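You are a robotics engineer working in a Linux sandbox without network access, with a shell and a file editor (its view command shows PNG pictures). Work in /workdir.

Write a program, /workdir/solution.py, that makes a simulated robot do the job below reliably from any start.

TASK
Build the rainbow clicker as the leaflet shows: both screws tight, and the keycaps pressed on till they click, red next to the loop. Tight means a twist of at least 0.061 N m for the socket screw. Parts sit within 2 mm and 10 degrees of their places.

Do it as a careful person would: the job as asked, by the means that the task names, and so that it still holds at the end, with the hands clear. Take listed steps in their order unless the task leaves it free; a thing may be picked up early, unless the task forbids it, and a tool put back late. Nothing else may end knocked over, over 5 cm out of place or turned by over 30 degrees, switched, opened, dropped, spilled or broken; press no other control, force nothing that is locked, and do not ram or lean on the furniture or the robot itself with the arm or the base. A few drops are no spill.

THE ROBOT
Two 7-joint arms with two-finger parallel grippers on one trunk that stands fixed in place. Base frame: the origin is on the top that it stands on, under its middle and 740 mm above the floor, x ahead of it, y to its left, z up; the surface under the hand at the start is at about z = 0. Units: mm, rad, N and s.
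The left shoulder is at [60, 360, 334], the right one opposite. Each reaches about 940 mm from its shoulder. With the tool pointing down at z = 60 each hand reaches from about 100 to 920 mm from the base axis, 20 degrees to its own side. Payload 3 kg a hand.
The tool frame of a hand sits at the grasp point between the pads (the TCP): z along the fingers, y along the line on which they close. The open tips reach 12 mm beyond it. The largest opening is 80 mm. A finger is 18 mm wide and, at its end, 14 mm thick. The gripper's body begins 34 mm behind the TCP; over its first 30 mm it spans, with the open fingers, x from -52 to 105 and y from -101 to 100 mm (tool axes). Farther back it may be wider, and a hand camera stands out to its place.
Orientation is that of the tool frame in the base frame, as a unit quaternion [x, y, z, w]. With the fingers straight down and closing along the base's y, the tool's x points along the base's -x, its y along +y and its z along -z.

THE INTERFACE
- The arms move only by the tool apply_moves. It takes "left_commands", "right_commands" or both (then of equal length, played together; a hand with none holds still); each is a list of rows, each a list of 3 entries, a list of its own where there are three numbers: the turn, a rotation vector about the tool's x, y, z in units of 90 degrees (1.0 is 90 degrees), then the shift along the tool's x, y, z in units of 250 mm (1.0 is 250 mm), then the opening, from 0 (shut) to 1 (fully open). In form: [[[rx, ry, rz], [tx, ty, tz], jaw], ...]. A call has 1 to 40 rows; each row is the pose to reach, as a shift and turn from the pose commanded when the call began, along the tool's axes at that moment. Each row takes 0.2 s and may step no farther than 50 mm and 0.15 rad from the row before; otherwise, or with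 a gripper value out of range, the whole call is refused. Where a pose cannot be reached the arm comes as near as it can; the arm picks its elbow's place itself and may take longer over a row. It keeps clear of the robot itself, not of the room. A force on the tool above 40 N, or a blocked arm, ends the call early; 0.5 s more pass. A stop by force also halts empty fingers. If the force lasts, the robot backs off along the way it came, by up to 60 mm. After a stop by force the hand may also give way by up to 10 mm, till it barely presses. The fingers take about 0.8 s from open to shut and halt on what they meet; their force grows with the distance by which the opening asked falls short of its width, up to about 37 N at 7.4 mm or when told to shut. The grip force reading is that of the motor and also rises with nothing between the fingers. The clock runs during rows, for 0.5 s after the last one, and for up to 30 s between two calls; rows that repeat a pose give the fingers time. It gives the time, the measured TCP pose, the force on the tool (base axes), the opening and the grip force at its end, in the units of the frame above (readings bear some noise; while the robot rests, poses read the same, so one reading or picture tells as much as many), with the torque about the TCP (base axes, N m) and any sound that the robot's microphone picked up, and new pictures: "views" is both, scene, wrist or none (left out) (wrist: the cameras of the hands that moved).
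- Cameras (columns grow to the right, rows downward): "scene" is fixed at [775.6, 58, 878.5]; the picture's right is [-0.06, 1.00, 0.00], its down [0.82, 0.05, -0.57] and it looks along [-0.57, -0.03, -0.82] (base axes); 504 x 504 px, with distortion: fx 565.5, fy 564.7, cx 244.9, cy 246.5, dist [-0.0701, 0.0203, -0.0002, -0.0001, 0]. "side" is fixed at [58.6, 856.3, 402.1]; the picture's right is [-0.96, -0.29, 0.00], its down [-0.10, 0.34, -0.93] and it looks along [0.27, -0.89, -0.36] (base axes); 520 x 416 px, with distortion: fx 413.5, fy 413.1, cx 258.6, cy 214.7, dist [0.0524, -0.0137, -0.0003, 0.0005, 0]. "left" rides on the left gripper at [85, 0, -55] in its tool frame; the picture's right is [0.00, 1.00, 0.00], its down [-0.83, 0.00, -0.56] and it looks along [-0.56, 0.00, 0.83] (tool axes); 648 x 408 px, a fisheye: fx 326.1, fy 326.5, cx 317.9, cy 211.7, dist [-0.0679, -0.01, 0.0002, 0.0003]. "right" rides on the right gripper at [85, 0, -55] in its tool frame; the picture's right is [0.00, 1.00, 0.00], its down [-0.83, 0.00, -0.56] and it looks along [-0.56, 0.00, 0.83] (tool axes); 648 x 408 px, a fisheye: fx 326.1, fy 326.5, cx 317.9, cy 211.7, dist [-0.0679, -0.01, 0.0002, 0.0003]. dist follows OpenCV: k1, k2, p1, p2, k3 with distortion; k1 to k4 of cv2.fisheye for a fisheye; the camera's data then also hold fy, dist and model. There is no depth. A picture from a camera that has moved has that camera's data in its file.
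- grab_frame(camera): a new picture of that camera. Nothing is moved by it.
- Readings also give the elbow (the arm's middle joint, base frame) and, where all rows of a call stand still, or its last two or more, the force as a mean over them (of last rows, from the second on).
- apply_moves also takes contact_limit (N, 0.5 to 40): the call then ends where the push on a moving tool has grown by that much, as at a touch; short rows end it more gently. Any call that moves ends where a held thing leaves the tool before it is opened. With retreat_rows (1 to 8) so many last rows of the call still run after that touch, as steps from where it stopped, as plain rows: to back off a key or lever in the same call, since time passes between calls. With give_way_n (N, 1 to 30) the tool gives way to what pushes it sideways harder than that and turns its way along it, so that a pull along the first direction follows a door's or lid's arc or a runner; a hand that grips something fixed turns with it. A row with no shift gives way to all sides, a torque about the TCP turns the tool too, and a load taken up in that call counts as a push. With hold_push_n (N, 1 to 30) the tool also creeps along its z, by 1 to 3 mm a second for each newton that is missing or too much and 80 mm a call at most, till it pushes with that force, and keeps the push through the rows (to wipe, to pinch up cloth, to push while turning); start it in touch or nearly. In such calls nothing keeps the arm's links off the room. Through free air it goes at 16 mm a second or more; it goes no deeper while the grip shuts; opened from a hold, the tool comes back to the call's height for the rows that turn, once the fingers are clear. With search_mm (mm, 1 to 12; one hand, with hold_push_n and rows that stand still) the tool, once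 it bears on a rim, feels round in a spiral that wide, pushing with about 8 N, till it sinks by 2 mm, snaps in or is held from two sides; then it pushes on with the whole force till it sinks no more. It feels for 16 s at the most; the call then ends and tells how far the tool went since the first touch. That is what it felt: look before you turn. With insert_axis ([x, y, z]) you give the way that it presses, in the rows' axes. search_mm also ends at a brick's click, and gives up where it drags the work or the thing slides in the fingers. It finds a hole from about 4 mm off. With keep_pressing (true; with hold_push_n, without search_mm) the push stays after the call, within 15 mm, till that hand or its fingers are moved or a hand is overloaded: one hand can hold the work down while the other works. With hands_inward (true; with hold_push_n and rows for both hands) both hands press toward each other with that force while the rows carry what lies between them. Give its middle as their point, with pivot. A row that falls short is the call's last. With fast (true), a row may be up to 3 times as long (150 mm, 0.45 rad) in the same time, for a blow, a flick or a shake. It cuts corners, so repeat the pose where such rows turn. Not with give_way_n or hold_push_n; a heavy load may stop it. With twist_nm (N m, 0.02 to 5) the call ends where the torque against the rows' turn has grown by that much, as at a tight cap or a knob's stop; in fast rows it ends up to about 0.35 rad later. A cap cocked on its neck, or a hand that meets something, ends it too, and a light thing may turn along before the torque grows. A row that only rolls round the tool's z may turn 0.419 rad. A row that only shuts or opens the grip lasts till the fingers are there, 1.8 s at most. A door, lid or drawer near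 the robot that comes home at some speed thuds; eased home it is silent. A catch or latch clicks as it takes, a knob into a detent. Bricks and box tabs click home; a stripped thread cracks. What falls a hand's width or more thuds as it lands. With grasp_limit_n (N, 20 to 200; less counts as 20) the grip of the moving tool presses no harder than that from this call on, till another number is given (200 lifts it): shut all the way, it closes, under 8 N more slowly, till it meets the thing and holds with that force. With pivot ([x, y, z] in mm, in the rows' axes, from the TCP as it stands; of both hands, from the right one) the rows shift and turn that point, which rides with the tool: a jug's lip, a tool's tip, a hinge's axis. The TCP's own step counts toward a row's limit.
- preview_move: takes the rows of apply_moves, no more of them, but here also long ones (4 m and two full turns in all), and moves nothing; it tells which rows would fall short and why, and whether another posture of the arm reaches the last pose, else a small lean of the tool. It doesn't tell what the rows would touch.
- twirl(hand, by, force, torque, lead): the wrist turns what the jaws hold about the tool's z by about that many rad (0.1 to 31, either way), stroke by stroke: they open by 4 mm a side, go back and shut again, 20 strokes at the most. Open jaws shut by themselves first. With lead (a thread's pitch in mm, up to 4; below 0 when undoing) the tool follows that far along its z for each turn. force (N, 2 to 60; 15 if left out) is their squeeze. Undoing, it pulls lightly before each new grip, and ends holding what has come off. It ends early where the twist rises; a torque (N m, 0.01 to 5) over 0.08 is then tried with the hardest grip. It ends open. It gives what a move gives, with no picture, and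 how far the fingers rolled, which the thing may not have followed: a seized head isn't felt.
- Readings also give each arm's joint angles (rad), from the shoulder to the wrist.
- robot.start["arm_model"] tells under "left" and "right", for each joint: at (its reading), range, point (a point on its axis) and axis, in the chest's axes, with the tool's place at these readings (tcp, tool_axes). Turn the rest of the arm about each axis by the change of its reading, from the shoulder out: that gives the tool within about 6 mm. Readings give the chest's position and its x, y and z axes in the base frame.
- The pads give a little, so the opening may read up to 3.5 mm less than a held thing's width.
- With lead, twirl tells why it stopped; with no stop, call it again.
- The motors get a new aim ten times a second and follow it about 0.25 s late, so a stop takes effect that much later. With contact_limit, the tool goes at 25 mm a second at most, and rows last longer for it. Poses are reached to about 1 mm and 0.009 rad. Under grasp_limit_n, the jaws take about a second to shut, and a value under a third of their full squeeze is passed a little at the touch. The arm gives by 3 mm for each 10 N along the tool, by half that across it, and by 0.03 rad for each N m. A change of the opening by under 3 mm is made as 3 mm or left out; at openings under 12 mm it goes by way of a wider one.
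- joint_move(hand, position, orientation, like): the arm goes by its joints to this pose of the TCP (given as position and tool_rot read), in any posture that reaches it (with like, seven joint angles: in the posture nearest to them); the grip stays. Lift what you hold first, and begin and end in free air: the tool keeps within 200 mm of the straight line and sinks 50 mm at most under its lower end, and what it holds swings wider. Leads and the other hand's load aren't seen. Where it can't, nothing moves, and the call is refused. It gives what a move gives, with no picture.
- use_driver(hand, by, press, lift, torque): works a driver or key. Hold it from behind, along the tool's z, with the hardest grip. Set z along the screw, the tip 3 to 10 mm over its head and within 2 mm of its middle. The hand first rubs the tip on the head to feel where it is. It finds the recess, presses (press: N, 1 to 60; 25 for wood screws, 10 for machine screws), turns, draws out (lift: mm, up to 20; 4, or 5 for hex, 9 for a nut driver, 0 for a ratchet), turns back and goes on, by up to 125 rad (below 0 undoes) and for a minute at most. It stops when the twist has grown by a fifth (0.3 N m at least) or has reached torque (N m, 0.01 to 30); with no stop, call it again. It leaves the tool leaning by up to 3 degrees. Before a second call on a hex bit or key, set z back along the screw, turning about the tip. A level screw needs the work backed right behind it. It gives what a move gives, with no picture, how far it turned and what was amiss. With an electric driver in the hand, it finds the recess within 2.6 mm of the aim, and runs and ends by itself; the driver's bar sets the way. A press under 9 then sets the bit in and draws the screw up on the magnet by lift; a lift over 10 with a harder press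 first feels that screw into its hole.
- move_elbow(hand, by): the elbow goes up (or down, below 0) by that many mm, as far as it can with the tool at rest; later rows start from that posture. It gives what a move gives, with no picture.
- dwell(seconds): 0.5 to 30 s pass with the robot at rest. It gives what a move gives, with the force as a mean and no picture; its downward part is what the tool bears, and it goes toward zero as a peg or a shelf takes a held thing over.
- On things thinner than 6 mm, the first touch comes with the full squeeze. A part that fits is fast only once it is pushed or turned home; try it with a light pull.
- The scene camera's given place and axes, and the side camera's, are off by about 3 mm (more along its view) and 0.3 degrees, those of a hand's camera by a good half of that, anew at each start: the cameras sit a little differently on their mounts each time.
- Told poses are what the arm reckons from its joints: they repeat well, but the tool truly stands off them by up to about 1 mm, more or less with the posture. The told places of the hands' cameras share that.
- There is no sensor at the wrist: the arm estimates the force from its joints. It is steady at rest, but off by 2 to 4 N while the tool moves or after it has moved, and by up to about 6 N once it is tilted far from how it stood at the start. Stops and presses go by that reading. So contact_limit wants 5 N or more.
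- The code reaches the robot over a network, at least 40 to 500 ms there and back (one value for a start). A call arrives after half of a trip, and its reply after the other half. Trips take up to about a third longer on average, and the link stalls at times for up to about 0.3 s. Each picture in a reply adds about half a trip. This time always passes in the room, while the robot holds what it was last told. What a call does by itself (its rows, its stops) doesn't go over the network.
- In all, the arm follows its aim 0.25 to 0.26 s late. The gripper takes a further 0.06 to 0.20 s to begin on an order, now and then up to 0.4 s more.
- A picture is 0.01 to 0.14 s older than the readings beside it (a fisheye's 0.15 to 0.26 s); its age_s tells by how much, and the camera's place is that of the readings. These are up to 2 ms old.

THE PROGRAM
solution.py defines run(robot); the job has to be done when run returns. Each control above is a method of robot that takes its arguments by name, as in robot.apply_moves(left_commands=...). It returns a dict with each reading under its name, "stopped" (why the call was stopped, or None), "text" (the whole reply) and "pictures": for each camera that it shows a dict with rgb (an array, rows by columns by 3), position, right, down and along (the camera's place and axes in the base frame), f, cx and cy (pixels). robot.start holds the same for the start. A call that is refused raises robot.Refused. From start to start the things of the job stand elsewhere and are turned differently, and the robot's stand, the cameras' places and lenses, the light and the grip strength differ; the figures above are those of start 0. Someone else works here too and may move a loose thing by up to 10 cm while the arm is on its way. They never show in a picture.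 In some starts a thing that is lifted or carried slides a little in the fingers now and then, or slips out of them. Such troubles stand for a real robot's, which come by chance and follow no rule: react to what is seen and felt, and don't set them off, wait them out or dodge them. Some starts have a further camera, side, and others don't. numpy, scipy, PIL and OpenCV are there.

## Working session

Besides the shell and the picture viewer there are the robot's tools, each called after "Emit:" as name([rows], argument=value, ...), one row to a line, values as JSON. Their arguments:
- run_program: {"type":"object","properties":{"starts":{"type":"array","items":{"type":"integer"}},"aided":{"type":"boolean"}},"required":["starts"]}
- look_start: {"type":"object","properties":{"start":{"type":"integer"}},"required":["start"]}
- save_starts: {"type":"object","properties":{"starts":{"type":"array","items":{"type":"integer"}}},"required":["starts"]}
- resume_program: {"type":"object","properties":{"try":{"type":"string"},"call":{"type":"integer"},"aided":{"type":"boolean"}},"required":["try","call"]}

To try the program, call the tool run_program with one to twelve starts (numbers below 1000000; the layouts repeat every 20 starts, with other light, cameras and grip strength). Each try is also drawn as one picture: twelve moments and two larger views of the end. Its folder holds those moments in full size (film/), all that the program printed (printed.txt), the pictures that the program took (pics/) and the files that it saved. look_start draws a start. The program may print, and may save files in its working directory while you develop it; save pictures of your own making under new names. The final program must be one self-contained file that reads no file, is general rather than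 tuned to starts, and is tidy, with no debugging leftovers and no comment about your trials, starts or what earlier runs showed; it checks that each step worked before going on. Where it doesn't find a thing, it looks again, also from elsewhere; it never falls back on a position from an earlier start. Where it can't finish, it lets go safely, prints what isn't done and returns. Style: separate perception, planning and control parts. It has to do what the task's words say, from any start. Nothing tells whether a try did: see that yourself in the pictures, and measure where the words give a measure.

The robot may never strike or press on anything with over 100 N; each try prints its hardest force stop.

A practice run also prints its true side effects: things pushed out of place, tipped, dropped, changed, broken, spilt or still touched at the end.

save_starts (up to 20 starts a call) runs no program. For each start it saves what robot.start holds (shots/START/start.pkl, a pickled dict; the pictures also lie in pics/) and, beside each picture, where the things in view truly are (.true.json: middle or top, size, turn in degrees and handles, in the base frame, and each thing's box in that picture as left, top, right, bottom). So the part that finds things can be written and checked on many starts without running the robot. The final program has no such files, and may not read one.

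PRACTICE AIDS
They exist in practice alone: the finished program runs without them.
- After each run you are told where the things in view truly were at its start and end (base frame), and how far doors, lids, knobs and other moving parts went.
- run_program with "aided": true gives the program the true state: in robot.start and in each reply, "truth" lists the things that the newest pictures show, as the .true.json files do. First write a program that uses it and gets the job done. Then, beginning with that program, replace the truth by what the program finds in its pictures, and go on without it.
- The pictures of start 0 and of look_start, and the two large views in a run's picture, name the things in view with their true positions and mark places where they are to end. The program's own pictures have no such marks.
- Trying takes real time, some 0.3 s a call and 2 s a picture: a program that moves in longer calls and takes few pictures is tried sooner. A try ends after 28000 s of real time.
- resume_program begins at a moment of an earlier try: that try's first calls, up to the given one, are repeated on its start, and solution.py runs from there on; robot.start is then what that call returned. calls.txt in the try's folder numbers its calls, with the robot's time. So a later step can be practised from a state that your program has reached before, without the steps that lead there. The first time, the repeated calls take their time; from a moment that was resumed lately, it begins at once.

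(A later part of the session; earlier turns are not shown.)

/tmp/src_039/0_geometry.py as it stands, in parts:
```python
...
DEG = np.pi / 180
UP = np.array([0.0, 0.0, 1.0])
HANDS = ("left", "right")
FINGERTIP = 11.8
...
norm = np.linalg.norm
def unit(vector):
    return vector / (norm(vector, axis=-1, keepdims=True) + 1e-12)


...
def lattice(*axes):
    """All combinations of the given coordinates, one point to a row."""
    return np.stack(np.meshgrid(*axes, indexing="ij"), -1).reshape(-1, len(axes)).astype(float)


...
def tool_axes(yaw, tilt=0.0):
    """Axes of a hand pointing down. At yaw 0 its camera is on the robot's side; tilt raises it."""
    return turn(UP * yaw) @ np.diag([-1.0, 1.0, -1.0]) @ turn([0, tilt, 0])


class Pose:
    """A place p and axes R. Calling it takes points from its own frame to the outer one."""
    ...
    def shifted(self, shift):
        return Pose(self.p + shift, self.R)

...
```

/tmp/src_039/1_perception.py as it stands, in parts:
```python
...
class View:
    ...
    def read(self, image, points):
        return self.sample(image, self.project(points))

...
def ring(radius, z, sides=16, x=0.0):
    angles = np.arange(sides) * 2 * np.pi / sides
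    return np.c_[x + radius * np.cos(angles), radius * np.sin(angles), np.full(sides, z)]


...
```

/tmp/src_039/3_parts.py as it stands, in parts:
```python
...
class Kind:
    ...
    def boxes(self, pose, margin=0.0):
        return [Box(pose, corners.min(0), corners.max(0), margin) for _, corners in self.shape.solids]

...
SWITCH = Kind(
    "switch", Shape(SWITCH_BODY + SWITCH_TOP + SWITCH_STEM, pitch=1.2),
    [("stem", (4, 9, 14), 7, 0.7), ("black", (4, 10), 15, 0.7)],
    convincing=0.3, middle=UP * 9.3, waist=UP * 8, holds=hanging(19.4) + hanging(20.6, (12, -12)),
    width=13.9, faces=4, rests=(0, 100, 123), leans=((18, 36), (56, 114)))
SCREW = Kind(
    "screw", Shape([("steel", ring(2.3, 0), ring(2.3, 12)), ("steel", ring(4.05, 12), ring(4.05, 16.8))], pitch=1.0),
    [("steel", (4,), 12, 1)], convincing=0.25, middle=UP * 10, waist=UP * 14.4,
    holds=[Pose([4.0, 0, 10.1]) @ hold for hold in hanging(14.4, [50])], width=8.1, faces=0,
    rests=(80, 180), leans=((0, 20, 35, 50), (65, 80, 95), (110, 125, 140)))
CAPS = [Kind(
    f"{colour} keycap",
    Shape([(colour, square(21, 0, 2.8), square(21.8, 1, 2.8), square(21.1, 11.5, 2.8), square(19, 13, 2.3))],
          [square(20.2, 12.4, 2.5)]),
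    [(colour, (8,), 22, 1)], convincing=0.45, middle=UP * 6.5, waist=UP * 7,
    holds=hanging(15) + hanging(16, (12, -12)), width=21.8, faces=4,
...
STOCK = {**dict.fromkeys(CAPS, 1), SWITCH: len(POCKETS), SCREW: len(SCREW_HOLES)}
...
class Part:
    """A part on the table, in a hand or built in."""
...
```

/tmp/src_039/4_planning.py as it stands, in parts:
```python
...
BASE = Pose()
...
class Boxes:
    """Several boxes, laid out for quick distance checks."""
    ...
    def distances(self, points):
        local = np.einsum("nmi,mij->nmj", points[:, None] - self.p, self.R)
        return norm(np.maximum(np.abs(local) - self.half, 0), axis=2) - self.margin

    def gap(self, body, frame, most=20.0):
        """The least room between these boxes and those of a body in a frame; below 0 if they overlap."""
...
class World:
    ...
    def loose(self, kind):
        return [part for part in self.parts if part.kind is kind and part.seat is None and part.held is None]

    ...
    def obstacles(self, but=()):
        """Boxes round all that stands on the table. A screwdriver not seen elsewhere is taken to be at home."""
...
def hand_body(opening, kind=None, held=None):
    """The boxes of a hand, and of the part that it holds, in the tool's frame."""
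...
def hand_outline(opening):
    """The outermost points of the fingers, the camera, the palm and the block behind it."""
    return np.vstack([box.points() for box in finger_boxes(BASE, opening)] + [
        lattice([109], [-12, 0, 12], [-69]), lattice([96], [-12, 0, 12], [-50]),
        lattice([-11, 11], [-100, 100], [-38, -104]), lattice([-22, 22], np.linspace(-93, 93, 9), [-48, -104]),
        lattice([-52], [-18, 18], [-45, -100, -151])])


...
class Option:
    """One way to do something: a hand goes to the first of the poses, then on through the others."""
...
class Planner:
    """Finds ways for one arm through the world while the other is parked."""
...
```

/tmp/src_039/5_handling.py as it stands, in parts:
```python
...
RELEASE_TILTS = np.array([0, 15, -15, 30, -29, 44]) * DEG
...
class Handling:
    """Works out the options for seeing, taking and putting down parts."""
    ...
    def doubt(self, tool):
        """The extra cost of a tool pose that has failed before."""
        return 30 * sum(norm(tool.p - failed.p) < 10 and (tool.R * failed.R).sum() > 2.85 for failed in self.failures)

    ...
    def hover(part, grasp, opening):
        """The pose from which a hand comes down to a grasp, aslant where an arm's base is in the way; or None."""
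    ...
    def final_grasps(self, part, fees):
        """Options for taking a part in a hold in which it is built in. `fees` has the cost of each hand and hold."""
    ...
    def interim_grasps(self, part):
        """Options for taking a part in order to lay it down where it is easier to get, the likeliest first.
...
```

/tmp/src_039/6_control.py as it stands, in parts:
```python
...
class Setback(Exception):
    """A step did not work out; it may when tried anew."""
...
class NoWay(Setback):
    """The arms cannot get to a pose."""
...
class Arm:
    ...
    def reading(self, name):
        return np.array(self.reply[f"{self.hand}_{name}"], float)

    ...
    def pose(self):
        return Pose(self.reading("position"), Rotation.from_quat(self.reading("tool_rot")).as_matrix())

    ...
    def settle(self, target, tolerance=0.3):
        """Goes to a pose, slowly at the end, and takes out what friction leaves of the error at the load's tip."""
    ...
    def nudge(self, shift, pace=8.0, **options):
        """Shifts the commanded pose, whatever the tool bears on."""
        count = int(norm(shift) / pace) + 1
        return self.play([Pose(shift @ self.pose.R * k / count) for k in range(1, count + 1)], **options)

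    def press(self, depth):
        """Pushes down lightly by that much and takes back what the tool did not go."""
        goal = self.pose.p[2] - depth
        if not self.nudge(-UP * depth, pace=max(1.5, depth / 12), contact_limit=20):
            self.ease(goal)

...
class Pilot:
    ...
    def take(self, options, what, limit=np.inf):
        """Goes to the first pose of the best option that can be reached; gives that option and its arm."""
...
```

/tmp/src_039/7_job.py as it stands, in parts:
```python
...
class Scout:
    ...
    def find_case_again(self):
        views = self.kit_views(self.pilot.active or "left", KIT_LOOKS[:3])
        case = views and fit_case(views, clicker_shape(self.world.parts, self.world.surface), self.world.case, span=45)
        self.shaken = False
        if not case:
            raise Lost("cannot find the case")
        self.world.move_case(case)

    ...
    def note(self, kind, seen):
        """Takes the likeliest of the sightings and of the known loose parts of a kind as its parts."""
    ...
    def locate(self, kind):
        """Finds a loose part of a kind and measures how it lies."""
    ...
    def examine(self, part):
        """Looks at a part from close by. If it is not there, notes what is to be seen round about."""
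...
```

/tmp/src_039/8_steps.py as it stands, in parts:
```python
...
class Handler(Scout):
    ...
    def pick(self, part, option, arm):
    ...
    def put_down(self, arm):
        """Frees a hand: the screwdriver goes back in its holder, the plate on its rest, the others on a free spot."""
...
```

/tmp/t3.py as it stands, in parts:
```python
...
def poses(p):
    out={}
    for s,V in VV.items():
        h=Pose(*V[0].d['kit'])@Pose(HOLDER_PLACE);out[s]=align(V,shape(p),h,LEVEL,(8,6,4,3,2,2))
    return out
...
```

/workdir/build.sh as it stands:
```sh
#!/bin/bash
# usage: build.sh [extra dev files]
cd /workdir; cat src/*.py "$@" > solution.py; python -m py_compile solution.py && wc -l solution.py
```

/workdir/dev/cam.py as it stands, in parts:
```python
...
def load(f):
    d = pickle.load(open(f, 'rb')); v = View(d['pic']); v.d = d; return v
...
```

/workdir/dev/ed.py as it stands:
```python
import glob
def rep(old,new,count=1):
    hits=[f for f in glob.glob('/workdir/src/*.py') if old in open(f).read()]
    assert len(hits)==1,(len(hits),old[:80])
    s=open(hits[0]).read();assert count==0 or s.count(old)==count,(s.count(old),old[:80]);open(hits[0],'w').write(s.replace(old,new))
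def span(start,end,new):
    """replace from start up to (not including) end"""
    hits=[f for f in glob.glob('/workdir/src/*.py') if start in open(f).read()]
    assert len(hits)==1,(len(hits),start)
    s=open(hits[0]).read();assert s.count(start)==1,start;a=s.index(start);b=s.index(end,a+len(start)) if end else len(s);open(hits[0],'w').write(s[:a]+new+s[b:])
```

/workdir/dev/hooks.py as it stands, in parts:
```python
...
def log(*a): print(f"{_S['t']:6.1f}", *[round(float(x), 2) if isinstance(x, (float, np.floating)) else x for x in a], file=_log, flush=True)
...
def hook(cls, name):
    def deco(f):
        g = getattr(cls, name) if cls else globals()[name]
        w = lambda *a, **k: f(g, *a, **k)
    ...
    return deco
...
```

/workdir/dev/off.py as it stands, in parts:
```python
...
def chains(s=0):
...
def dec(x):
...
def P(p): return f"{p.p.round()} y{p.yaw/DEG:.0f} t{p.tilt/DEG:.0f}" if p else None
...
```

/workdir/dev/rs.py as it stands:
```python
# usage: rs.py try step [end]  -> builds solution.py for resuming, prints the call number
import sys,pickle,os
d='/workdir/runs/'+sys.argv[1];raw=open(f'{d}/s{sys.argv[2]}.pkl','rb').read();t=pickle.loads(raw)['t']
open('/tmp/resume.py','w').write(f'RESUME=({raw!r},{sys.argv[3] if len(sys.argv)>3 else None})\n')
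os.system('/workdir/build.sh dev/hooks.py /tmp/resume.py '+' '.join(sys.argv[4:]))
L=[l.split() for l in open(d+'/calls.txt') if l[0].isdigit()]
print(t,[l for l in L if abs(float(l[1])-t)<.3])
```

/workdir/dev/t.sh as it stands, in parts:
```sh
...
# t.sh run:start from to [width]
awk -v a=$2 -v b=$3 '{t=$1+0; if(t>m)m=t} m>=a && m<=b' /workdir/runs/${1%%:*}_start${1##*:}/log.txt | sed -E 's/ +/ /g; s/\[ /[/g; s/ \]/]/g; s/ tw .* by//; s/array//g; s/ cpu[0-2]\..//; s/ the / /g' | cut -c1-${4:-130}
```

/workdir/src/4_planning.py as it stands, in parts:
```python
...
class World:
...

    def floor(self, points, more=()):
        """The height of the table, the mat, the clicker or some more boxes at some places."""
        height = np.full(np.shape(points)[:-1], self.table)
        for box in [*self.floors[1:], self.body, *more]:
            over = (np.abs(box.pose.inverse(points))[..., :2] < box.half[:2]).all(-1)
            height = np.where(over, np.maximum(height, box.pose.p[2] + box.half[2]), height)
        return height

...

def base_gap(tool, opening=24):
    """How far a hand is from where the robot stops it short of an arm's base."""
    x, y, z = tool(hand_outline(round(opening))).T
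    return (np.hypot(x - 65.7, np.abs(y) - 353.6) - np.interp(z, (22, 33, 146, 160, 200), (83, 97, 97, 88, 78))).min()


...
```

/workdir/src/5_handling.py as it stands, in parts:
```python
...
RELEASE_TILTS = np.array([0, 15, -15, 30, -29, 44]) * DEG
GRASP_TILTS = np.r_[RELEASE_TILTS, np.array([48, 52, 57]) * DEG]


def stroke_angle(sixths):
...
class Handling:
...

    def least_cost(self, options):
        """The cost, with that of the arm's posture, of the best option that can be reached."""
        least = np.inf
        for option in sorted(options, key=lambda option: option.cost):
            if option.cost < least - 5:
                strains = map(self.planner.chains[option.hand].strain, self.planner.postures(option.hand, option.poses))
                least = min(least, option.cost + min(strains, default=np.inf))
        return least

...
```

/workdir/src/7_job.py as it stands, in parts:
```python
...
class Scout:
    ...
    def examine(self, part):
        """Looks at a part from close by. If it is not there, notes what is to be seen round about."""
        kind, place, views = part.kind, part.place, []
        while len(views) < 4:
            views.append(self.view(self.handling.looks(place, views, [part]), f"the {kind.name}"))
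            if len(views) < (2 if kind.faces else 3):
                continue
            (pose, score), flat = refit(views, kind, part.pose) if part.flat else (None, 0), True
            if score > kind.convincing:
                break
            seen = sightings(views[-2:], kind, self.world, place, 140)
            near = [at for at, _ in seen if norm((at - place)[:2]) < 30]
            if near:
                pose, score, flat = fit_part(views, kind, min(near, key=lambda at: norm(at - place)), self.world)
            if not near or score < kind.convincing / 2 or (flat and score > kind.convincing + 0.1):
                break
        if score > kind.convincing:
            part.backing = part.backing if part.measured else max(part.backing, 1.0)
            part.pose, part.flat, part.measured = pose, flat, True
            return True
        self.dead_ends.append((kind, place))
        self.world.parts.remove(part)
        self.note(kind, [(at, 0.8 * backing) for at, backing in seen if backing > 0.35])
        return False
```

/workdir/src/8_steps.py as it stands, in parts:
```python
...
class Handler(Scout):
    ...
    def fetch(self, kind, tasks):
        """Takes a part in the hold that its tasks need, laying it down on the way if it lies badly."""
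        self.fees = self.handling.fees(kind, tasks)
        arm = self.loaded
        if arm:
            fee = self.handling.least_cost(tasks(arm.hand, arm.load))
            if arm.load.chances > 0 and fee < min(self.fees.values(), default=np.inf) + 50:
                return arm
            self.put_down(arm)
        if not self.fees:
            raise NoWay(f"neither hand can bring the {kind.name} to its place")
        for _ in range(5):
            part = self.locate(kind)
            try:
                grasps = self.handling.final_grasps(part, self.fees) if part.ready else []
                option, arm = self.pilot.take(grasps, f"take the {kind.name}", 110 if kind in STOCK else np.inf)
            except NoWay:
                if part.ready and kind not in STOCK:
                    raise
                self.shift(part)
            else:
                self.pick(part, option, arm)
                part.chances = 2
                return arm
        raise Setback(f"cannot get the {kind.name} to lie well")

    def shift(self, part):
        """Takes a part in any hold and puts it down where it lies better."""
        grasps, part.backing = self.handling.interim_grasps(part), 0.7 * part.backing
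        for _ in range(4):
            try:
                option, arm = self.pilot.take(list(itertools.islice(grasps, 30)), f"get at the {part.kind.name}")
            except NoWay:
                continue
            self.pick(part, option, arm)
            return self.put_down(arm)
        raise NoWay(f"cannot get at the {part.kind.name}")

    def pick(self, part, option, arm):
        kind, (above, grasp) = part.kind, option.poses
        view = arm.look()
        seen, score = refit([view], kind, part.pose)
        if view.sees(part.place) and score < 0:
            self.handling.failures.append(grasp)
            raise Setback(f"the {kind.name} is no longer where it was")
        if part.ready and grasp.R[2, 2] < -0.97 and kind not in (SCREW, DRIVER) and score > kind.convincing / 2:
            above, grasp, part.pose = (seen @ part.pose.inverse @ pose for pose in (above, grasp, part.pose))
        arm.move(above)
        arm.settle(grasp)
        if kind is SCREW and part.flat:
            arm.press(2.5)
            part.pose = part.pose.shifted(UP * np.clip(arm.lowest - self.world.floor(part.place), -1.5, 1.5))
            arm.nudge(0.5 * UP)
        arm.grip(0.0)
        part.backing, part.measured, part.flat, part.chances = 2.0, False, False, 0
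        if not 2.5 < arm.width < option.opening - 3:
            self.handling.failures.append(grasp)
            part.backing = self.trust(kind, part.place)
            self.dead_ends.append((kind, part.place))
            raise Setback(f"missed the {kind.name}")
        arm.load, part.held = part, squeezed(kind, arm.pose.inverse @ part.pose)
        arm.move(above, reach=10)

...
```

```bash
cd /workdir && cat > /tmp/e1.py <<'EOF'
import sys; sys.path.insert(0,'dev')
from ed import *
rep('''def base_gap(tool, opening=24):
    """How far a hand is from where the robot stops it short of an arm's base."""
    x, y, z = tool(hand_outline(round(opening))).T
    return (np.hypot(x - 65.7, np.abs(y) - 353.6) - np.interp(z, (22, 33, 146, 160, 200), (83, 97, 97, 88, 78))).min()
''','''def from_base(points):
    """The level way from the axis of the nearer arm's base to some points."""
    return (points - np.where(points[..., 1:2] > 0, [65.7, 353.6, 0], [65.7, -353.6, 0])) * [1, 1, 0]


def base_gap(tool, opening=24):
    """How far a hand is from where the robot stops it short of an arm's base."""
    points = tool(hand_outline(round(opening)))
    radii = np.interp(points[:, 2], (22, 33, 146, 160, 200), (83, 97, 97, 88, 78))
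    return (norm(from_base(points), axis=1) - radii).min()
''')
rep('''GRASP_TILTS = np.r_[RELEASE_TILTS, np.array([48, 52, 57]) * DEG]
''','''GRASP_TILTS = np.r_[RELEASE_TILTS, np.array([48, 52, 57]) * DEG]
DRAG_TILTS = np.array([0, 25, -25, 44, 54, 62]) * DEG
''')
rep('''    def least_cost(self, options):''','''    def pulls(self, part, point, way, cost):
        """Options for setting the fingertips down on a point and drawing them along a way."""
        room, body = Boxes(self.world.floors + self.world.obstacles([part])), hand_body(1)
        for yaw, tilt in lattice(np.arange(0, 360, 15) * DEG, DRAG_TILTS):
            axes = tool_axes(yaw, tilt)
            tool = Pose(point - axes @ [-9 * np.sign(tilt), 0, FINGERTIP], axes)
            above = self.hover(part, tool, 1)
            if above and all(room.gap(body, tool.shifted(UP * 2 + step), 2) > 1.5 for step in np.linspace(0, way, 5)):
                yield Option(cost + 10 * abs(tilt) + self.doubt(tool), None, [above, tool, tool.shifted(way)], 1.0)

    def drags(self, part):
        """Options for drawing a small part by its top to where it has more room."""
        others, body = Boxes(self.world.obstacles([part])), Boxes(part.kind.boxes(BASE))
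        corners = part.pose(part.kind.corners)
        top = corners[corners[:, 2] > corners[:, 2].max() - 1]
        rim = top[norm(from_base(top), axis=1).argmax()]
        for way in ring(45, 0, 12):
            steps = np.linspace(0, way, 7)
            gaps = np.array([others.gap(body, part.pose.shifted(step), 30) for step in steps])
            freedom = np.minimum(gaps, 0.6 * (norm(from_base(part.place + steps), axis=1) - 100))
            floors = self.world.floor(corners + steps[:, None])
            if freedom[-1] > freedom[0] + 8 and gaps.min() >= min(gaps[0], 3) and floors.max() <= floors[0].max():
                for share in (0, 0.3, 0.6):
                    cost = 260 - freedom[-1] + 30 * share + 3 * np.ptp(floors)
                    yield from self.pulls(part, top.mean(0) + share * (rim - top.mean(0)), way, cost)

    def least_cost(self, options):''')
rep('''                yield Option(cost + 10 * abs(tilt) + self.doubt(tool), None, [above, tool, tool.shifted(way)], 1.0)
''','''                poses = [above, tool, tool.shifted(way)]
                yield from (Option(cost + 10 * abs(tilt) + self.doubt(tool), hand, poses, 1.0) for hand in HANDS)
''')
span('''        for _ in range(5):
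            part = self.locate(kind)
            try:''','''    def pick(self, part, option, arm):''','''        for _ in range(5):
            part = self.locate(kind)
            if self.seize(part) or (self.examine_neighbours(part) and self.seize(part)):
                part.chances = 2
                return self.loaded
            if part.ready and kind not in STOCK:
                raise NoWay(f"found no way to take the {kind.name}")
            self.shift(part)
        raise Setback(f"cannot get the {kind.name} to lie well")

    def seize(self, part):
        """Takes a part in its final hold, if it lies well for that."""
        grasps = self.handling.final_grasps(part, self.fees) if part.ready else []
        try:
            way = self.pilot.take(grasps, f"take the {part.kind.name}", 110 if part.kind in STOCK else np.inf)
        except NoWay:
            return False
        self.pick(part, *way)
        return True

    def shift(self, part):
        """Takes a part in any hold and puts it down where it lies better, or else drags it into the open."""
        grasps, part.backing = self.handling.interim_grasps(part), 0.7 * part.backing
        drags = list(self.handling.drags(part)) if part.kind in STOCK else []
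        for extras in (drags, [], [], []):
            try:
                option, arm = self.pilot.take([*itertools.islice(grasps, 30), *extras], f"get at the {part.kind.name}")
            except NoWay:
                continue
            if option in drags:
                return self.drag(part, option, arm)
            self.pick(part, option, arm)
            return self.put_down(arm)
        raise NoWay(f"cannot get at the {part.kind.name}")

    def drag(self, part, option, arm):
        _, start, end = option.poses
        self.handling.failures.append(start)
        arm.settle(start.shifted(UP * 1.5), tolerance=1)
        arm.press(3.5)
        arm.nudge(-UP)
        arm.nudge(end.p - start.p, pace=4, contact_limit=22)
        arm.nudge(UP * 25)
        part.pose = part.pose.shifted(end.p - start.p)

''')
rep('''            self.dead_ends.append((kind, part.place))
            raise Setback(f"missed the {kind.name}")''','''            self.dead_ends.append((kind, part.place))
            for neighbour in self.world.neighbours(part):
                neighbour.measured = False
            raise Setback(f"missed the {kind.name}")''')
rep('''    def floor(self, points, more=()):''','''    def neighbours(self, part):
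        """The other small loose parts that lie close to a part."""
        return [other for kind in STOCK for other in self.loose(kind)
                if other is not part and norm(other.place - part.place) < 55]

    def floor(self, points, more=()):''')
rep('''        if score > kind.convincing:
            part.backing = part.backing if''','''        known = [other.place for other in self.world.loose(kind) if other.measured and other is not part]
        if score > kind.convincing and all(norm(pose(kind.middle) - at) > 6 for at in known):
            part.backing = part.backing if''')
rep('''        self.note(kind, [(at, 0.8 * backing) for at, backing in seen if backing > 0.35])
        return False
''','''        self.note(kind, [(at, 0.8 * backing) for at, backing in seen if backing > 0.35])
        return False

    def examine_neighbours(self, part):
        """Measures the parts round a part that are known only roughly; tells whether there were any."""
        rough = [other for other in self.world.neighbours(part) if not other.measured]
        for other in rough:
            if other in self.world.parts:
                with suppress(NoWay):
                    self.examine(other)
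        return bool(rough)
''')
rep('''        kind, place, views = part.kind, part.place, []
        while len(views) < 4:''','''        kind, place, views, seen = part.kind, part.place, [], []
        while len(views) < 4:''')
EOF
python /tmp/e1.py && grep -n "def ring" -A4 src/*.py | cut -d- -f3- && ./build.sh && cat > /tmp/r5.py <<'EOF'
exec(open('/workdir/dev/off.py').read())
def best(H,opts):
    b=(np.inf,None)
    for o in sorted(opts,key=lambda o:o.cost):
        if o.cost>b[0]: break
        c=H.least_cost([o])
        if c<b[0]: b=(c,o)
    return b
for f,k in(('40/s15',CAPS[1]),('53/s14',CAPS[0]),('53/s13',CAPS[0]),('52/s7',SWITCH),('53/s6',SWITCH)):
    d=pickle.load(open(f'/workdir/runs/039_start{f}.pkl','rb'));w=dec(d['world']);H=Handling(Planner(chains(0),w))
    part=w.loose(k)[0];t=time.time();D=list(H.drags(part));t1=time.time();c,o=best(H,D)
    print(f,P(part.pose),len(D),round(t1-t,1),round(time.time()-t1,1),round(c) if o else c,o and (o.hand,[P(p) for p in o.poses]))
EOF
python /tmp/r5.py
```

```text
src/1_perception.py:143:def ring(radius, z, sides=16, x=0.0):
    angles = np.arange(sides) * 2 * np.pi / sides
    return np.c_[x + radius * np.cos(angles), radius * np.sin(angles), np.full(sides, z)]


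2630 solution.py
40/s15 [ 130. -279.   -8.] y40 t0 0 1.1 0.0 inf None
53/s14 [ 278. -238.    0.] y81 t0 0 1.2 0.0 inf None
53/s13 [ 308. -238.    2.] y0 t0 0 0.0 0.0 inf None
52/s7 [152. 363.  -1.] y62 t0 0 0.5 0.0 inf None
53/s6 [102. 262.  -8.] y0 t0 0 0.7 0.0 inf None
```

```bash
cd /workdir && cat > /tmp/r6.py <<'EOF'
exec(open('/workdir/dev/off.py').read())
d=pickle.load(open(f'/workdir/runs/039_start40/s15.pkl','rb'));w=dec(d['world']);H=Handling(Planner(chains(0),w))
part=w.loose(CAPS[1])[0];room=Boxes(w.floors+w.obstacles([part]));out=unit(from_base(part.place));a=np.arctan2(out[1],out[0])
for off in(0,4,8):
  for tilt in np.array([54,58,62,65])*DEG:
    best=[]
    for yaw in a+np.arange(-45,46,15)*DEG:
        axes=tool_axes(yaw,tilt);tool=Pose(part.pose(UP*13)+off*out-axes@[-9,0,FINGERTIP],axes)
        pts=tool(hand_outline(1));g=norm(from_base(pts),axis=1)-np.interp(pts[:,2],(22,33,146,160,200),(83,97,97,88,78))
        best.append((round(g.min(),1),round((yaw-a)/DEG),hand_outline(1)[g.argmin()].round().tolist(),round(room.gap(hand_body(1),tool.shifted(UP*2),9),1),H.hover(part,tool,1) is not None))
    print(off,round(tilt/DEG),max(best))
EOF
python /tmp/r6.py
```

```text
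0 54 (np.float64(-10.8), 0, [96.0, 0.0, -50.0], 9, False)
0 58 (np.float64(-2.3), 0, [96.0, 0.0, -50.0], np.float64(6.0), False)
0 62 (np.float64(6.2), 0, [96.0, 0.0, -50.0], np.float64(1.3), True)
0 65 (np.float64(7.3), 0, [9.0, -0.0, 12.0], np.float64(-2.2), True)
4 54 (np.float64(-6.8), 0, [96.0, 0.0, -50.0], 9, False)
4 58 (np.float64(1.7), 0, [96.0, 0.0, -50.0], np.float64(6.0), False)
4 62 (np.float64(10.2), 0, [96.0, 0.0, -50.0], np.float64(1.0), True)
4 65 (np.float64(11.3), 0, [9.0, -0.0, 12.0], np.float64(-2.6), True)
8 54 (np.float64(-2.8), 0, [96.0, 0.0, -50.0], 9, False)
8 58 (np.float64(5.7), 0, [96.0, 0.0, -50.0], np.float64(5.1), True)
8 62 (np.float64(14.2), 0, [96.0, 0.0, -50.0], np.float64(-0.9), True)
8 65 (np.float64(15.3), 0, [9.0, -0.0, 12.0], np.float64(-5.5), True)
```

```bash
cd /workdir && cat > /tmp/e2.py <<'EOF'
import sys; sys.path.insert(0,'dev')
from ed import *
rep('[0, 25, -25, 44, 54, 62]','[0, 25, -25, 44, 52, 57, 60, 63]')
rep('room.gap(body, tool.shifted(UP * 2 + step), 2) > 1.5 for step in np.linspace(0, way, 5))','room.gap(body, tool.shifted(step), 1) > 0.3 for step in np.linspace(0, way, 5))')
EOF
python /tmp/e2.py; ./build.sh; sed -i 's/    part=w.loose(k)\[0\];/    part=w.loose(k)[0];[setattr(p,"measured",True) for p in w.parts];part.pose=k.standing(part.pose,w.floor(part.place));/' /tmp/r5.py; python /tmp/r5.py
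```

```text
2630 solution.py
40/s15 [ 130. -279.   -8.] y40 t0 36 1.5 0.0 256 ('right', ['[ 140. -260.   39.] y-120 t120', '[ 133. -271.   19.] y-120 t120', '[ 156. -232.   19.] y-120 t120'])
53/s14 [ 278. -238.    0.] y81 t0 26 1.7 0.1 267 ('left', ['[ 287. -234.   39.] y180 t155', '[ 287. -234.   28.] y180 t155', '[ 332. -234.   28.] y180 t155'])
53/s13 [ 308. -238.    0.] y0 t0 0 0.0 0.0 inf None
52/s7 [152. 363.  -1.] y62 t0 0 0.7 0.0 inf None
53/s6 [102. 262.  -8.] y0 t0 0 1.2 0.0 inf None
```

```bash
cd /workdir && cat > /tmp/x.py <<'EOF'
@hook(Job, 'steps')
def _(f, s):
    f(s); return [('x', partial(s.fit_cap, CAPS[1]))]
@hook(Arm, 'nudge')
def _(f, s, shift, **k):
    r = f(s, shift, **k); log('    nudge', shift, s.pose.p, s.reading('contact_force'), r); return r
EOF
python dev/rs.py 039_start40 15 16 /tmp/x.py
```

```text
2797 solution.py
1444.9 [['849', '1444.9', 's', 'apply_moves']]
```

Emit:
resume_program(try="039_start40", call=849, aided=true)

```text
start 40: the program ran to its end; ended at 1460 s after 49 calls; force stops 3, the hardest at 51 N; side effects: none; picture: runs/041_start40/film.png
truly, at the start (base frame, mm): key switch middle [167.0, 190.0, -1.0], turned 40.0 degrees; key switch middle [200.0, 234.0, 9.0], turned 102.0 degrees; key switch middle [284.0, 280.0, 9.0], turned -49.0 degrees; key switch middle [480.0, -1.0, 1.0], turned -30.0 degrees; key switch middle [438.0, 57.0, 9.0], turned -90.0 degrees; key switch middle [205.0, 395.0, 1.0], turned 9.0 degrees; top plate middle [362.0, 36.0, 12.0], turned -85.0 degrees; keycap middle [354.0, -166.0, 6.0], turned -75.0 degrees; keycap middle [164.0, -239.0, -2.0], turned 135.0 degrees; keycap middle [382.0, -122.0, 6.0], turned 134.0 degrees; keycap middle [310.0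, -105.0, 6.0], turned 29.0 degrees; keycap middle [358.0, -210.0, 6.0], turned -68.0 degrees; keycap middle [224.0, -199.0, 4.0], turned -34.0 degrees; socket screw middle [378.0, 210.0, 3.0], turned -95.0 degrees; socket screw middle [403.0, 140.0, 3.0], turned -94.0 degrees; hex screwdriver middle [427.0, -194.0, 52.0], turned -85.0 degrees
truly, at the end (base frame, mm): key switch middle [278.0, -36.0, 20.0], turned 5.0 degrees; key switch middle [274.0, 16.0, 20.0], turned 95.0 degrees; key switch middle [269.0, 68.0, 20.0], turned -85.0 degrees; key switch middle [271.0, 42.0, 20.0], turned -85.0 degrees; key switch middle [267.0, 93.0, 20.0], turned -175.0 degrees; key switch middle [276.0, -10.0, 20.0], turned 5.0 degrees; top plate middle [273.0, 29.0, 20.0], turned -85.0 degrees; keycap middle [354.0, -165.0, 6.0], turned -75.0 degrees; keycap middle [269.0, 68.0, 33.0], turned 5.0 degrees; keycap middle [382.0, -121.0, 6.0], turned 134.0 degrees; keycap middle [310.0, -104.0, 6.0], turned 29.0 degrees; keycap middle [358.0, -210.0, 6.0], turned -68.0 degrees; keycap middle [223.0, -198.0, 3.0], turned -32.0 degrees; socket screw middle [281.0, -65.0, 24.0], turned -107.0 degrees; socket screw middle [264.0, 122.0, 21.0], turned 54.0 degrees; yellow t-shirt middle [422.0, 480.0, 25.0], its own corners (two of the hem, then the upper outer ends) [[434.0, 415.0, -7.0], [426.0, 463.0, -7.0], [519.0, 522.0, -7.0], [354.0, 420.0, -7.0]], the middle of its top edge [429.0, 559.0, -7.0], 19% lying open
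The clicker is built.
```

```bash
cd /workdir; ls runs | tail -3; sed -E 's/ +/ /g; s/\[ /[/g; s/ \]/]/g' runs/041_start40/log.txt | cut -c1-170 | head -70; tail -3 runs/041_start40/calls.txt; head -5 runs/041_start40/calls.txt; grep -n "def drags\|def seize\|def examine_neighbours" src/*.py
```

```text
039_start58
039_start59
041_start40
1389.7 STEP 15 fit_cap orange keycap real 1602
1391.5 take see the orange keycap right c19 [170.89 -207.71 53.51] y-120.0 t120.0 [0.9 0.4 0.1 2.6 -0.1 1.2 0.] cpu0.2
1395.3 take see the orange keycap right c25 [212.26 -342.36 53.51] y180.0 t120.0 [0.4 0.3 -0.3 2.8 0.2 1.1 -0.1] cpu0.0
1399.1 take see the orange keycap right c2 [177.84 -177.98 37.95] y-150.0 t150.0 [0.8 0.1 0.2 2.9 0.3 0.6 0.1] cpu0.4
1402.4 take see the orange keycap right c20 [244.26 -302.36 55.01] y180.0 t120.0 [0.4 0.4 -0.2 2.6 0.2 1.2 -0.] cpu0.1
1403.4 fit orange keycap [2, 3] [164.65 -239.16 -7.68] y47.6 t0.0 s0.75 True TRUE [-0.6 0.2 -0.8] y135.0 t0
1418.5 change True 15s
1419.7 take take the orange keycap right c2 [164.65 -239.16 7.32] y47.6 t180.0 [1.3 0.2 -0.1 3. 2.5 0. 1.] cpu1.6
1420.6 pick v4 d [-0.61 0.32 0.] [-0. -0. -2.] ag0.81 es0.82 TRUE [-0. 0.4 -0.8] y135.0 t0
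1429.2 grip 21.4 [-0.2 0.2 1.] 30.3
1438.2 take bring the orange keycap to its place right c-9 [269.81 67.74 41.9] y-85.6 t180.0 [1.1 0.3 0.1 2.5 -0.1 0.3 -0.5] cpu0.2
1439.2 fit_hold v5 d [-0.23 -0.16 -0.] [0. -0. 0.] ag0.26 es0.56 TRUE [-0.3 -1. -0.4] y4.0 t0
1439.2 fit_case v5 [-0.15 -0.26 0.69] ag0.63 es0.91
1447.5 nudge [-0. -0. -8.] [269.7 68.6 42.1] [-1.8 0.7 7.3] None
1448.8 HEARD right None snap [-3.1 0.4 9.4] 21.4
1448.8 nudge [-0. -0. -2.5] [269.8 68.4 40.7] [-3.1 0.4 9.4] None
1449.7 nudge [0. 0. 3.4] [269.8 68.2 41.1] [-1.8 3.2 2.5] None
1449.7 click True at 40.78
1452.5 nudge [0. 0. 28.] [269.3 67.1 67.7] [-2.4 0.9 -1.3] None
1453.4 sits v6 d [-0.16 0.18 0.] [-0. -0. -0.6] ag0.77 es0.66 
1453.4 STEP 16 withdraw real 1665
896 1453.8 s preview_move
897 1457.8 s apply_moves
898 1459.8 s joint_move
1 3.4 s apply_moves
2 6.9 s apply_moves
3 9.4 s apply_moves
4 11.1 s apply_moves
5 13.0 s apply_moves
src/5_handling.py:189:    def drags(self, part):
src/7_job.py:179:    def examine_neighbours(self, part):
src/8_steps.py:42:    def seize(self, part):
```

```bash
cd /workdir && cat > /tmp/x.py <<'EOF'
def _drag(s, kind, pickfn=None):
    if pickfn:
        for p in s.world.loose(kind): p.backing = pickfn(p)
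    part = s.locate(kind); s.examine_neighbours(part)
    D = list(s.handling.drags(part))
    if not D:
        c = part.pose(kind.corners); top = c[c[:, 2] > c[:, 2].max() - 1].mean(0); others = Boxes(s.world.obstacles([part]))
        way = max(ring(45, 0, 12), key=lambda w: min(others.distances(part.place + np.linspace(w / 2, w, 3)).min(), 40) - 9 * np.ptp(s.world.floor(part.place + np.linspace(0, 1.4 * w, 4))))
        D = list(s.handling.pulls(part, top, way, 0))
    option, arm = s.pilot.take(D, 'drag'); log('  DRAG', kind.name, part.place, 'by', option.poses[2].p - option.poses[1].p)
    s.drag(part, option, arm); want = part.place
    part = s.locate(kind); log('  DRAG miss', part.place - want, part.pose.tilt / DEG)
    s.find_case_again()
def _mat(s):
    part = min([p for p in s.world.loose(SWITCH) if s.world.floor(p.place) > s.world.table], key=lambda p: norm(from_base(p.place)))
    point = s.world.kit([-225, 38, 0]); way = 25 * unit(from_base(part.place))
    fake = Part(SWITCH, Pose(point))
    option, arm = s.pilot.take(s.handling.pulls(fake, point, way, 0), 'pull mat'); log('  DRAG mat', way)
    s.drag(fake, option, arm); s.find_case_again()
near = lambda p: 5 - norm(from_base(p.place)) / 200 if p.backing > 1 else 0
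@hook(Job, 'steps')
def _(f, s):
    return [('t', s.learn_table), ('a', partial(_drag, s, CAPS[1])), ('a', partial(_drag, s, CAPS[0])), ('a', partial(_drag, s, SCREW)), ('a', partial(_drag, s, SWITCH)), ('m', partial(_mat, s))]
@hook(Arm, 'nudge')
def _(f, s, shift, **k):
    r = f(s, shift, **k); log('    nudge', shift, s.pose.p, s.reading('contact_force'), r); return r
EOF
./build.sh dev/hooks.py /tmp/x.py
```

```text
2816 solution.py
```

Emit:
run_program(starts=[41,52,53], aided=true)

```text
start 41: the program ran to its end; ended at 534 s after 269 calls; force stops 0; side effects: none; picture: runs/042_start41/film.png
truly, at the start (base frame, mm): key switch middle [174.0, 74.0, 0.0], turned -131.0 degrees; key switch middle [125.0, 240.0, 0.0], turned -46.0 degrees; key switch middle [285.0, 281.0, -3.0], turned -85.0 degrees; key switch middle [405.0, -86.0, 8.0], turned -108.0 degrees; key switch middle [312.0, 118.0, 8.0], turned -81.0 degrees; key switch middle [240.0, 215.0, 8.0], turned 101.0 degrees; top plate middle [338.0, -17.0, 11.0], turned -93.0 degrees; keycap middle [302.0, -215.0, 5.0], turned -83.0 degrees; keycap middle [155.0, -286.0, -3.0], turned 3.0 degrees; keycap middle [305.0, -170.0, 5.0], turned -90.0 degrees; keycap middle [76.0, -53.0, -3.0], turned -117.0 degrees; keycap middle [300.0, -260.0, 5.0], turned -76.0 degrees; keycap middle [257.0, -236.0, 5.0], turned 173.0 degrees; socket screw middle [402.0, 126.0, 2.0], turned -102.0 degrees; socket screw middle [380.0, 95.0, 2.0], turned -68.0 degrees; clicker leaflet middle [581.0, 72.0, 123.0], turned -98.0 degrees
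truly, at the end (base frame, mm): key switch middle [174.0, 74.0, 0.0], turned -131.0 degrees; key switch middle [125.0, 240.0, 0.0], turned -46.0 degrees; key switch middle [285.0, 281.0, -3.0], turned -85.0 degrees; key switch middle [405.0, -86.0, 8.0], turned -108.0 degrees; key switch middle [297.0, 101.0, 6.0], turned -5.0 degrees; key switch middle [240.0, 215.0, 8.0], turned 101.0 degrees; top plate middle [338.0, -17.0, 11.0], turned -93.0 degrees; keycap middle [319.0, -216.0, 5.0], turned -84.0 degrees; keycap middle [156.0, -280.0, -3.0], turned 4.0 degrees; keycap middle [305.0, -170.0, 5.0], turned -90.0 degrees; keycap middle [76.0, -53.0, -3.0], turned -117.0 degrees; keycap middle [300.0, -260.0, 5.0], turned -76.0 degrees; keycap middle [257.0, -236.0, 5.0], turned 173.0 degrees; socket screw middle [412.0, 140.0, 2.0], turned -151.0 degrees; socket screw middle [411.0, 88.0, 2.0], turned -69.0 degrees; folded yellow t-shirt middle [431.0, -464.0, 30.0], turned -92.0 degrees
GIVEUP 5
The clicker is built.

start 52: the program ran to its end; ended at 378 s after 252 calls; force stops 0; side effects: none; picture: runs/042_start52/film.png
truly, at the start (base frame, mm): key switch middle [241.0, 308.0, 8.0], turned -2.0 degrees; key switch middle [183.0, 316.0, 8.0], turned -105.0 degrees; key switch middle [152.0, 363.0, 8.0], turned 152.0 degrees; key switch middle [407.0, 236.0, 0.0], turned 9.0 degrees; key switch middle [319.0, -34.0, 8.0], turned 34.0 degrees; key switch middle [256.0, 408.0, 0.0], turned -143.0 degrees; top plate middle [302.0, 101.0, 10.0], turned -88.0 degrees; keycap middle [283.0, -100.0, 5.0], turned -78.0 degrees; keycap middle [214.0, -160.0, 5.0], turned 163.0 degrees; keycap middle [282.0, -55.0, 5.0], turned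 -85.0 degrees; keycap middle [158.0, -80.0, 5.0], turned -6.0 degrees; keycap middle [294.0, -154.0, 5.0], turned -22.0 degrees; keycap middle [143.0, -163.0, -3.0], turned 33.0 degrees; socket screw middle [406.0, 287.0, -6.0], turned 148.0 degrees; socket screw middle [354.0, 193.0, 2.0], turned -41.0 degrees; clicker leaflet middle [546.0, 177.0, 123.0], turned -86.0 degrees
truly, at the end (base frame, mm): key switch middle [241.0, 308.0, 8.0], turned -2.0 degrees; key switch middle [183.0, 316.0, 8.0], turned -105.0 degrees; key switch middle [152.0, 363.0, 8.0], turned 152.0 degrees; key switch middle [407.0, 236.0, 0.0], turned 9.0 degrees; key switch middle [319.0, -32.0, 8.0], turned 14.0 degrees; key switch middle [256.0, 408.0, 0.0], turned -143.0 degrees; top plate middle [302.0, 101.0, 10.0], turned -88.0 degrees; keycap middle [252.0, -100.0, 5.0], turned -77.0 degrees; keycap middle [213.0, -147.0, 5.0], turned 163.0 degrees; keycap middle [282.0, -55.0, 5.0], turned -85.0 degrees; keycap middle [158.0, -80.0, 5.0], turned -6.0 degrees; keycap middle [294.0, -153.0, 5.0], turned -22.0 degrees; keycap middle [143.0, -163.0, -3.0], turned 33.0 degrees; socket screw middle [406.0, 287.0, -6.0], turned 148.0 degrees; socket screw middle [355.0, 191.0, 2.0], turned -64.0 degrees; yellow t-shirt middle [387.0, 541.0, 24.0], its own corners (two of the hem, then the upper outer ends) [[396.0, 476.0, -8.0], [389.0, 524.0, -8.0], [486.0, 578.0, -9.0], [316.0, 484.0, -8.0]], the middle of its top edge [398.0, 620.0, -8.0], 19% lying open
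GIVEUP 5
The clicker is built.

start 53: the program ran to its end; ended at 339 s after 246 calls; force stops 0; side effects: none; picture: runs/042_start53/film.png
truly, at the start (base frame, mm): key switch middle [253.0, 250.0, 1.0], turned -123.0 degrees; key switch middle [282.0, 286.0, 1.0], turned 168.0 degrees; key switch middle [66.0, 53.0, 1.0], turned 9.0 degrees; key switch middle [387.0, -41.0, 9.0], turned -88.0 degrees; key switch middle [421.0, -103.0, 9.0], turned -126.0 degrees; key switch middle [102.0, 262.0, 1.0], turned 23.0 degrees; top plate middle [332.0, -37.0, 12.0], turned -89.0 degrees; keycap middle [309.0, -237.0, 6.0], turned -79.0 degrees; keycap middle [176.0, -263.0, 3.0], turned -103.0 degrees; keycap middle [309.0, -192.0, 6.0], turned -86.0 degrees; keycap middle [219.0, -182.0, 6.0], turned -23.0 degrees; keycap middle [309.0, -282.0, 6.0], turned -72.0 degrees; keycap middle [269.0, -237.0, 6.0], turned 110.0 degrees; socket screw middle [448.0, 144.0, -5.0], turned -40.0 degrees; socket screw middle [409.0, 56.0, 3.0], turned -110.0 degrees; clicker leaflet middle [581.0, -1.0, 124.0], turned -93.0 degrees
truly, at the end (base frame, mm): key switch middle [253.0, 250.0, 1.0], turned -123.0 degrees; key switch middle [282.0, 286.0, 1.0], turned 168.0 degrees; key switch middle [66.0, 53.0, 1.0], turned 9.0 degrees; key switch middle [395.0, -19.0, 6.0], turned 59.0 degrees; key switch middle [421.0, -103.0, 9.0], turned -126.0 degrees; key switch middle [102.0, 262.0, 1.0], turned 23.0 degrees; top plate middle [332.0, -37.0, 12.0], turned -89.0 degrees; keycap middle [284.0, -252.0, 6.0], turned -80.0 degrees; keycap middle [175.0, -264.0, 3.0], turned -101.0 degrees; keycap middle [309.0, -192.0, 6.0], turned -86.0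 degrees; keycap middle [219.0, -182.0, 6.0], turned -23.0 degrees; keycap middle [309.0, -282.0, 6.0], turned -72.0 degrees; keycap middle [267.0, -207.0, 6.0], turned 113.0 degrees; socket screw middle [448.0, 144.0, -5.0], turned -40.0 degrees; socket screw middle [410.0, 44.0, 3.0], turned 60.0 degrees; folded yellow t-shirt middle [452.0, -477.0, 31.0], turned -88.0 degrees
GIVEUP 5
The clicker is built.
```

```bash
cd /workdir && for s in 41 52 53; do echo == $s; grep -E "DRAG|nudge|take drag|SETB|press" runs/042_start$s/log.txt | sed -E 's/ +/ /g; s/\[ /[/g; s/ \]/]/g; s/ None//' | cut -c1-110 | uniq -f1 | grep -v "nudge \[-\?0. -\?0. \(25\|-3.5\|[0-9]\)" | head -26; done
```

```text
== 41
 105.4 nudge [-0. -0. -6.] [248.3 -12.9 27.] [-0.7 3.9 14.1]
 106.6 press 6 went 2.0 to 28.86 [0.5 1.7 5.2] 12.0
 126.2 nudge [-0. -0. -6.] [248.2 -12.5 27.1] [-0.9 -1.8 14.8]
 127.4 press 6 went 2.6 to 28.86 [-0.1 0.7 4.7] 12.0
 152.5 take drag right c261 [162.89 -233.01 18.63] y-135.0 t128.0 [0.3 0.3 0.4 2.9 -0.3 0.9 0.1] cpu0.1
 152.5 DRAG orange keycap [155.1 -286.07 -2.23] by [0. 45. 0.]
 157.5 press 3.5 went 2.2 to 19.03 [2.5 1.1 5.] 0.0
 158.7 nudge [-0. -0. -1.] [163.8 -278. 18.3] [1.1 1.4 4.9]
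 162.1 nudge [0. 45. 0.] [163.2 -233.2 16.1] [2.2 0. -0.9]
 183.8 DRAG miss [0.76 -38.98 -0.] 0.0
 249.1 take drag right c8 [347.68 -214.26 27.01] y-105.0 t136.0 [0.4 0.4 0.4 2.6 -0.6 1. -0.] cpu0.1
 249.1 DRAG red keycap [302.24 -215.93 5.77] by [45. 0. 0.]
 254.8 press 3.5 went 2.3 to 27.63 [-0.6 0.6 4.] 0.0
 256.0 nudge [-0. -0. -1.] [303. -214.3 26.9] [-3.5 3.6 13.4]
 259.4 nudge [45. 0. 0.] [349.7 -212.6 27.3] [1.8 2.9 9.4]
 283.9 DRAG miss [-28.44 -0.65 0.] 0.0
 379.7 take drag left c240 [417.53 170.63 22.58] y150.0 t155.0 [0.2 0.4 0.3 2.4 -0.2 0.8 0.2] cpu0.1
 379.7 DRAG screw [401.28 126.73 3.27] by [22.5 38.97 0.]
 384.5 press 3.5 went 2.7 to 22.43 [1.2 1.3 4.4] 0.0
 385.7 nudge [-0. -0. -1.] [396.2 130.7 21.6] [1.1 1.9 7.2]
 389.1 nudge [22.5 38.97 0.] [417.8 170.3 19.5] [0. -1.2 0.7]
 410.6 DRAG miss [-12.93 -25.51 0.] 80.0
 477.9 take drag left c4 [286.59 79.83 32.37] y150.0 t155.0 [-1.3 -0.6 2.2 2.5 0.8 0.9 -0.4] cpu0.1
 477.9 DRAG switch [311.83 117.21 8.57] by [-22.5 -38.97 0.]
 482.8 press 3.5 went 0.6 to 33.43 [0.6 -0.5 1.1] 0.0
 484.1 nudge [-0. -0. -1.] [309.3 118. 32.6] [-0.1 0.1 4.]
== 52
 87.1 nudge [-0. -0. -6.] [212.6 98.4 26.6] [-1.9 1.7 12.2]
 87.9 press 6 went 2.4 to 28.44 [-0.8 1.2 4.2] 12.5
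 109.5 nudge [-0. -0. -6.] [213.3 97.9 26.4] [-1.4 -2.2 9.6]
 110.3 press 6 went 2.9 to 28.14 [-1.1 -0.4 4.5] 12.2
 128.1 take drag right c4 [211.44 -117.14 26.21] y30.0 t155.0 [0.3 0.2 0.5 2.9 0.1 0.5 -2.9] cpu1.3
 128.1 DRAG orange keycap [214.19 -160.56 5.21] by [0. 45. 0.]
 131.8 press 3.5 went 1.5 to 27.59 [-1.5 -0.3 5.4] 0.0
 132.6 nudge [-0. -0. -1.] [212.8 -161.6 26.3] [-1.4 -0.5 2.5]
 135.5 nudge [0. 45. 0.] [212.3 -116.9 24.3] [0.7 -1.8 -1.5]
 152.2 DRAG miss [-1.03 -32.2 0.] 0.0
 197.1 take drag right c4 [239.46 -103.4 26.21] y-75.0 t155.0 [0.9 0.3 0. 2.7 -0.6 0.6 -0.3] cpu0.1
 197.1 DRAG red keycap [283.64 -100.34 5.21] by [-45. 0. 0.]
 200.7 press 3.5 went 2.2 to 27.49 [-4.3 -1.3 9.6] 0.0
 201.5 nudge [-0. -0. -1.] [283.8 -102.5 26.2] [-1.4 -0.6 2.4]
 204.5 nudge [-45. 0. 0.] [240.2 -102.8 25.9] [7.8 0.9 6.8]
 211.9 DRAG miss [12.51 -1.11 -0.] 0.0
 254.8 take drag left c4 [368.82 154.97 22.02] y-60.0 t155.0 [0.1 0.3 0.5 2.6 -0.6 0.7 -3.1] cpu0.1
 254.8 DRAG screw [352.56 192.49 2.71] by [22.5 -38.97 0.]
 258.3 press 3.5 went 2.4 to 22.49 [-2.9 0.5 2.2] 0.0
 259.1 nudge [-0. -0. -1.] [346.3 193.5 21.2] [-2.7 0.6 2.4]
 262.1 nudge [22.5 -38.97 0.] [368.4 155.1 19.5] [-1.4 1.9 -0.2]
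 293.4 DRAG miss [32.36 132.48 -8.] 80.0
 319.5 take drag left c230 [364.51 -33.27 29.11] y-120.0 t180.0 [-1.3 -0.6 2.4 2.4 0.9 0.5 1.4] cpu0.1
 319.5 DRAG switch [319.51 -33.27 8.01] by [45. 0. 0.]
 323.0 press 3.5 went 1.1 to 30.99 [-0.7 0.1 2.] 0.0
 323.8 nudge [-0. -0. -1.] [320.6 -33. 29.7] [-1.4 0.5 4.7]
== 53
 75.1 nudge [-0. -0. -6.] [241.6 -37.7 28.4] [-1.5 4.5 12.1]
 75.8 press 6 went 1.7 to 28.89 [0.3 0.5 0.3] 11.9
 92.3 nudge [-0. -0. -6.] [241.7 -38.2 27.8] [-1.1 0.7 0.5] stopped in row 5 (right hand): the force on the to
 92.3 press 6 went 2.7 to 28.19 [-1.1 0.7 0.5] 11.9
 119.5 take drag right c8 [161.08 -217.6 28.93] y-120.0 t136.0 [0.1 0.2 0.7 2.9 -0.5 0.9 0.2] cpu0.3
 119.5 DRAG orange keycap [175.15 -263.5 3.91] by [-22.5 38.97 0.]
 123.0 press 3.5 went 2.3 to 27.87 [1.6 -0.2 8.2] 0.0
 123.7 nudge [-0. -0. -1.] [184.2 -257.1 28.] [1.7 -1. 11.7]
 126.7 nudge [-22.5 38.97 0.] [160.8 -217.2 26.3] [1.5 -1.1 1.5]
 150.0 DRAG miss [21.87 -39.06 -0.19] 24.09
 193.1 take drag right c8 [269.49 -257.69 28.07] y-90.0 t136.0 [0.3 0.3 0.4 2.7 -0.9 1. -0.1] cpu0.5
 193.1 DRAG red keycap [308.46 -236.91 6.83] by [-38.97 -22.5 0.]
 196.5 press 3.5 went 1.9 to 27.37 [-0.4 -1.3 4.8] 0.0
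 197.2 nudge [-0. -0. -1.] [307.9 -234. 27.7] [-0.3 -1.1 4.8]
 200.2 nudge [-38.97 -22.5 0.] [270.8 -255. 27.5] [7. 3.5 9.]
 207.9 DRAG miss [13.64 7.4 -0.] 0.0
 237.2 take drag right c0 [413.96 11.94 20.94] y45.0 t180.0 [0.4 0.6 0.4 2.2 -0.5 0.5 -2.7] cpu0.0
 237.2 DRAG screw [409.31 55.61 4.33] by [0. -45. 0.]
 240.6 press 3.5 went 2.1 to 19.67 [0. 0.6 1.6] 0.0
 241.3 nudge [-0. -0. -1.] [414.1 57.5 20.] [-0.3 0.3 3.7]
 244.3 nudge [0. -45. 0.] [414.2 12.3 19.2] [0.2 0.8 -0.7]
 267.1 DRAG miss [36.96 133.39 -8.] 80.0
 293.2 take drag right c0 [409.18 -2.48 30.73] y75.0 t180.0 [0.3 0.4 0.4 2.5 -0.5 0.3 -3.3] cpu0.1
 293.2 DRAG switch [386.68 -41.45 9.63] by [22.5 38.97 0.]
 296.6 press 3.5 went 1.3 to 30.67 [-0.6 0.1 3.8] 0.0
 297.4 nudge [-0. -0. -1.] [386.8 -41.4 30.9] [-1.1 -0.4 6.1]
```

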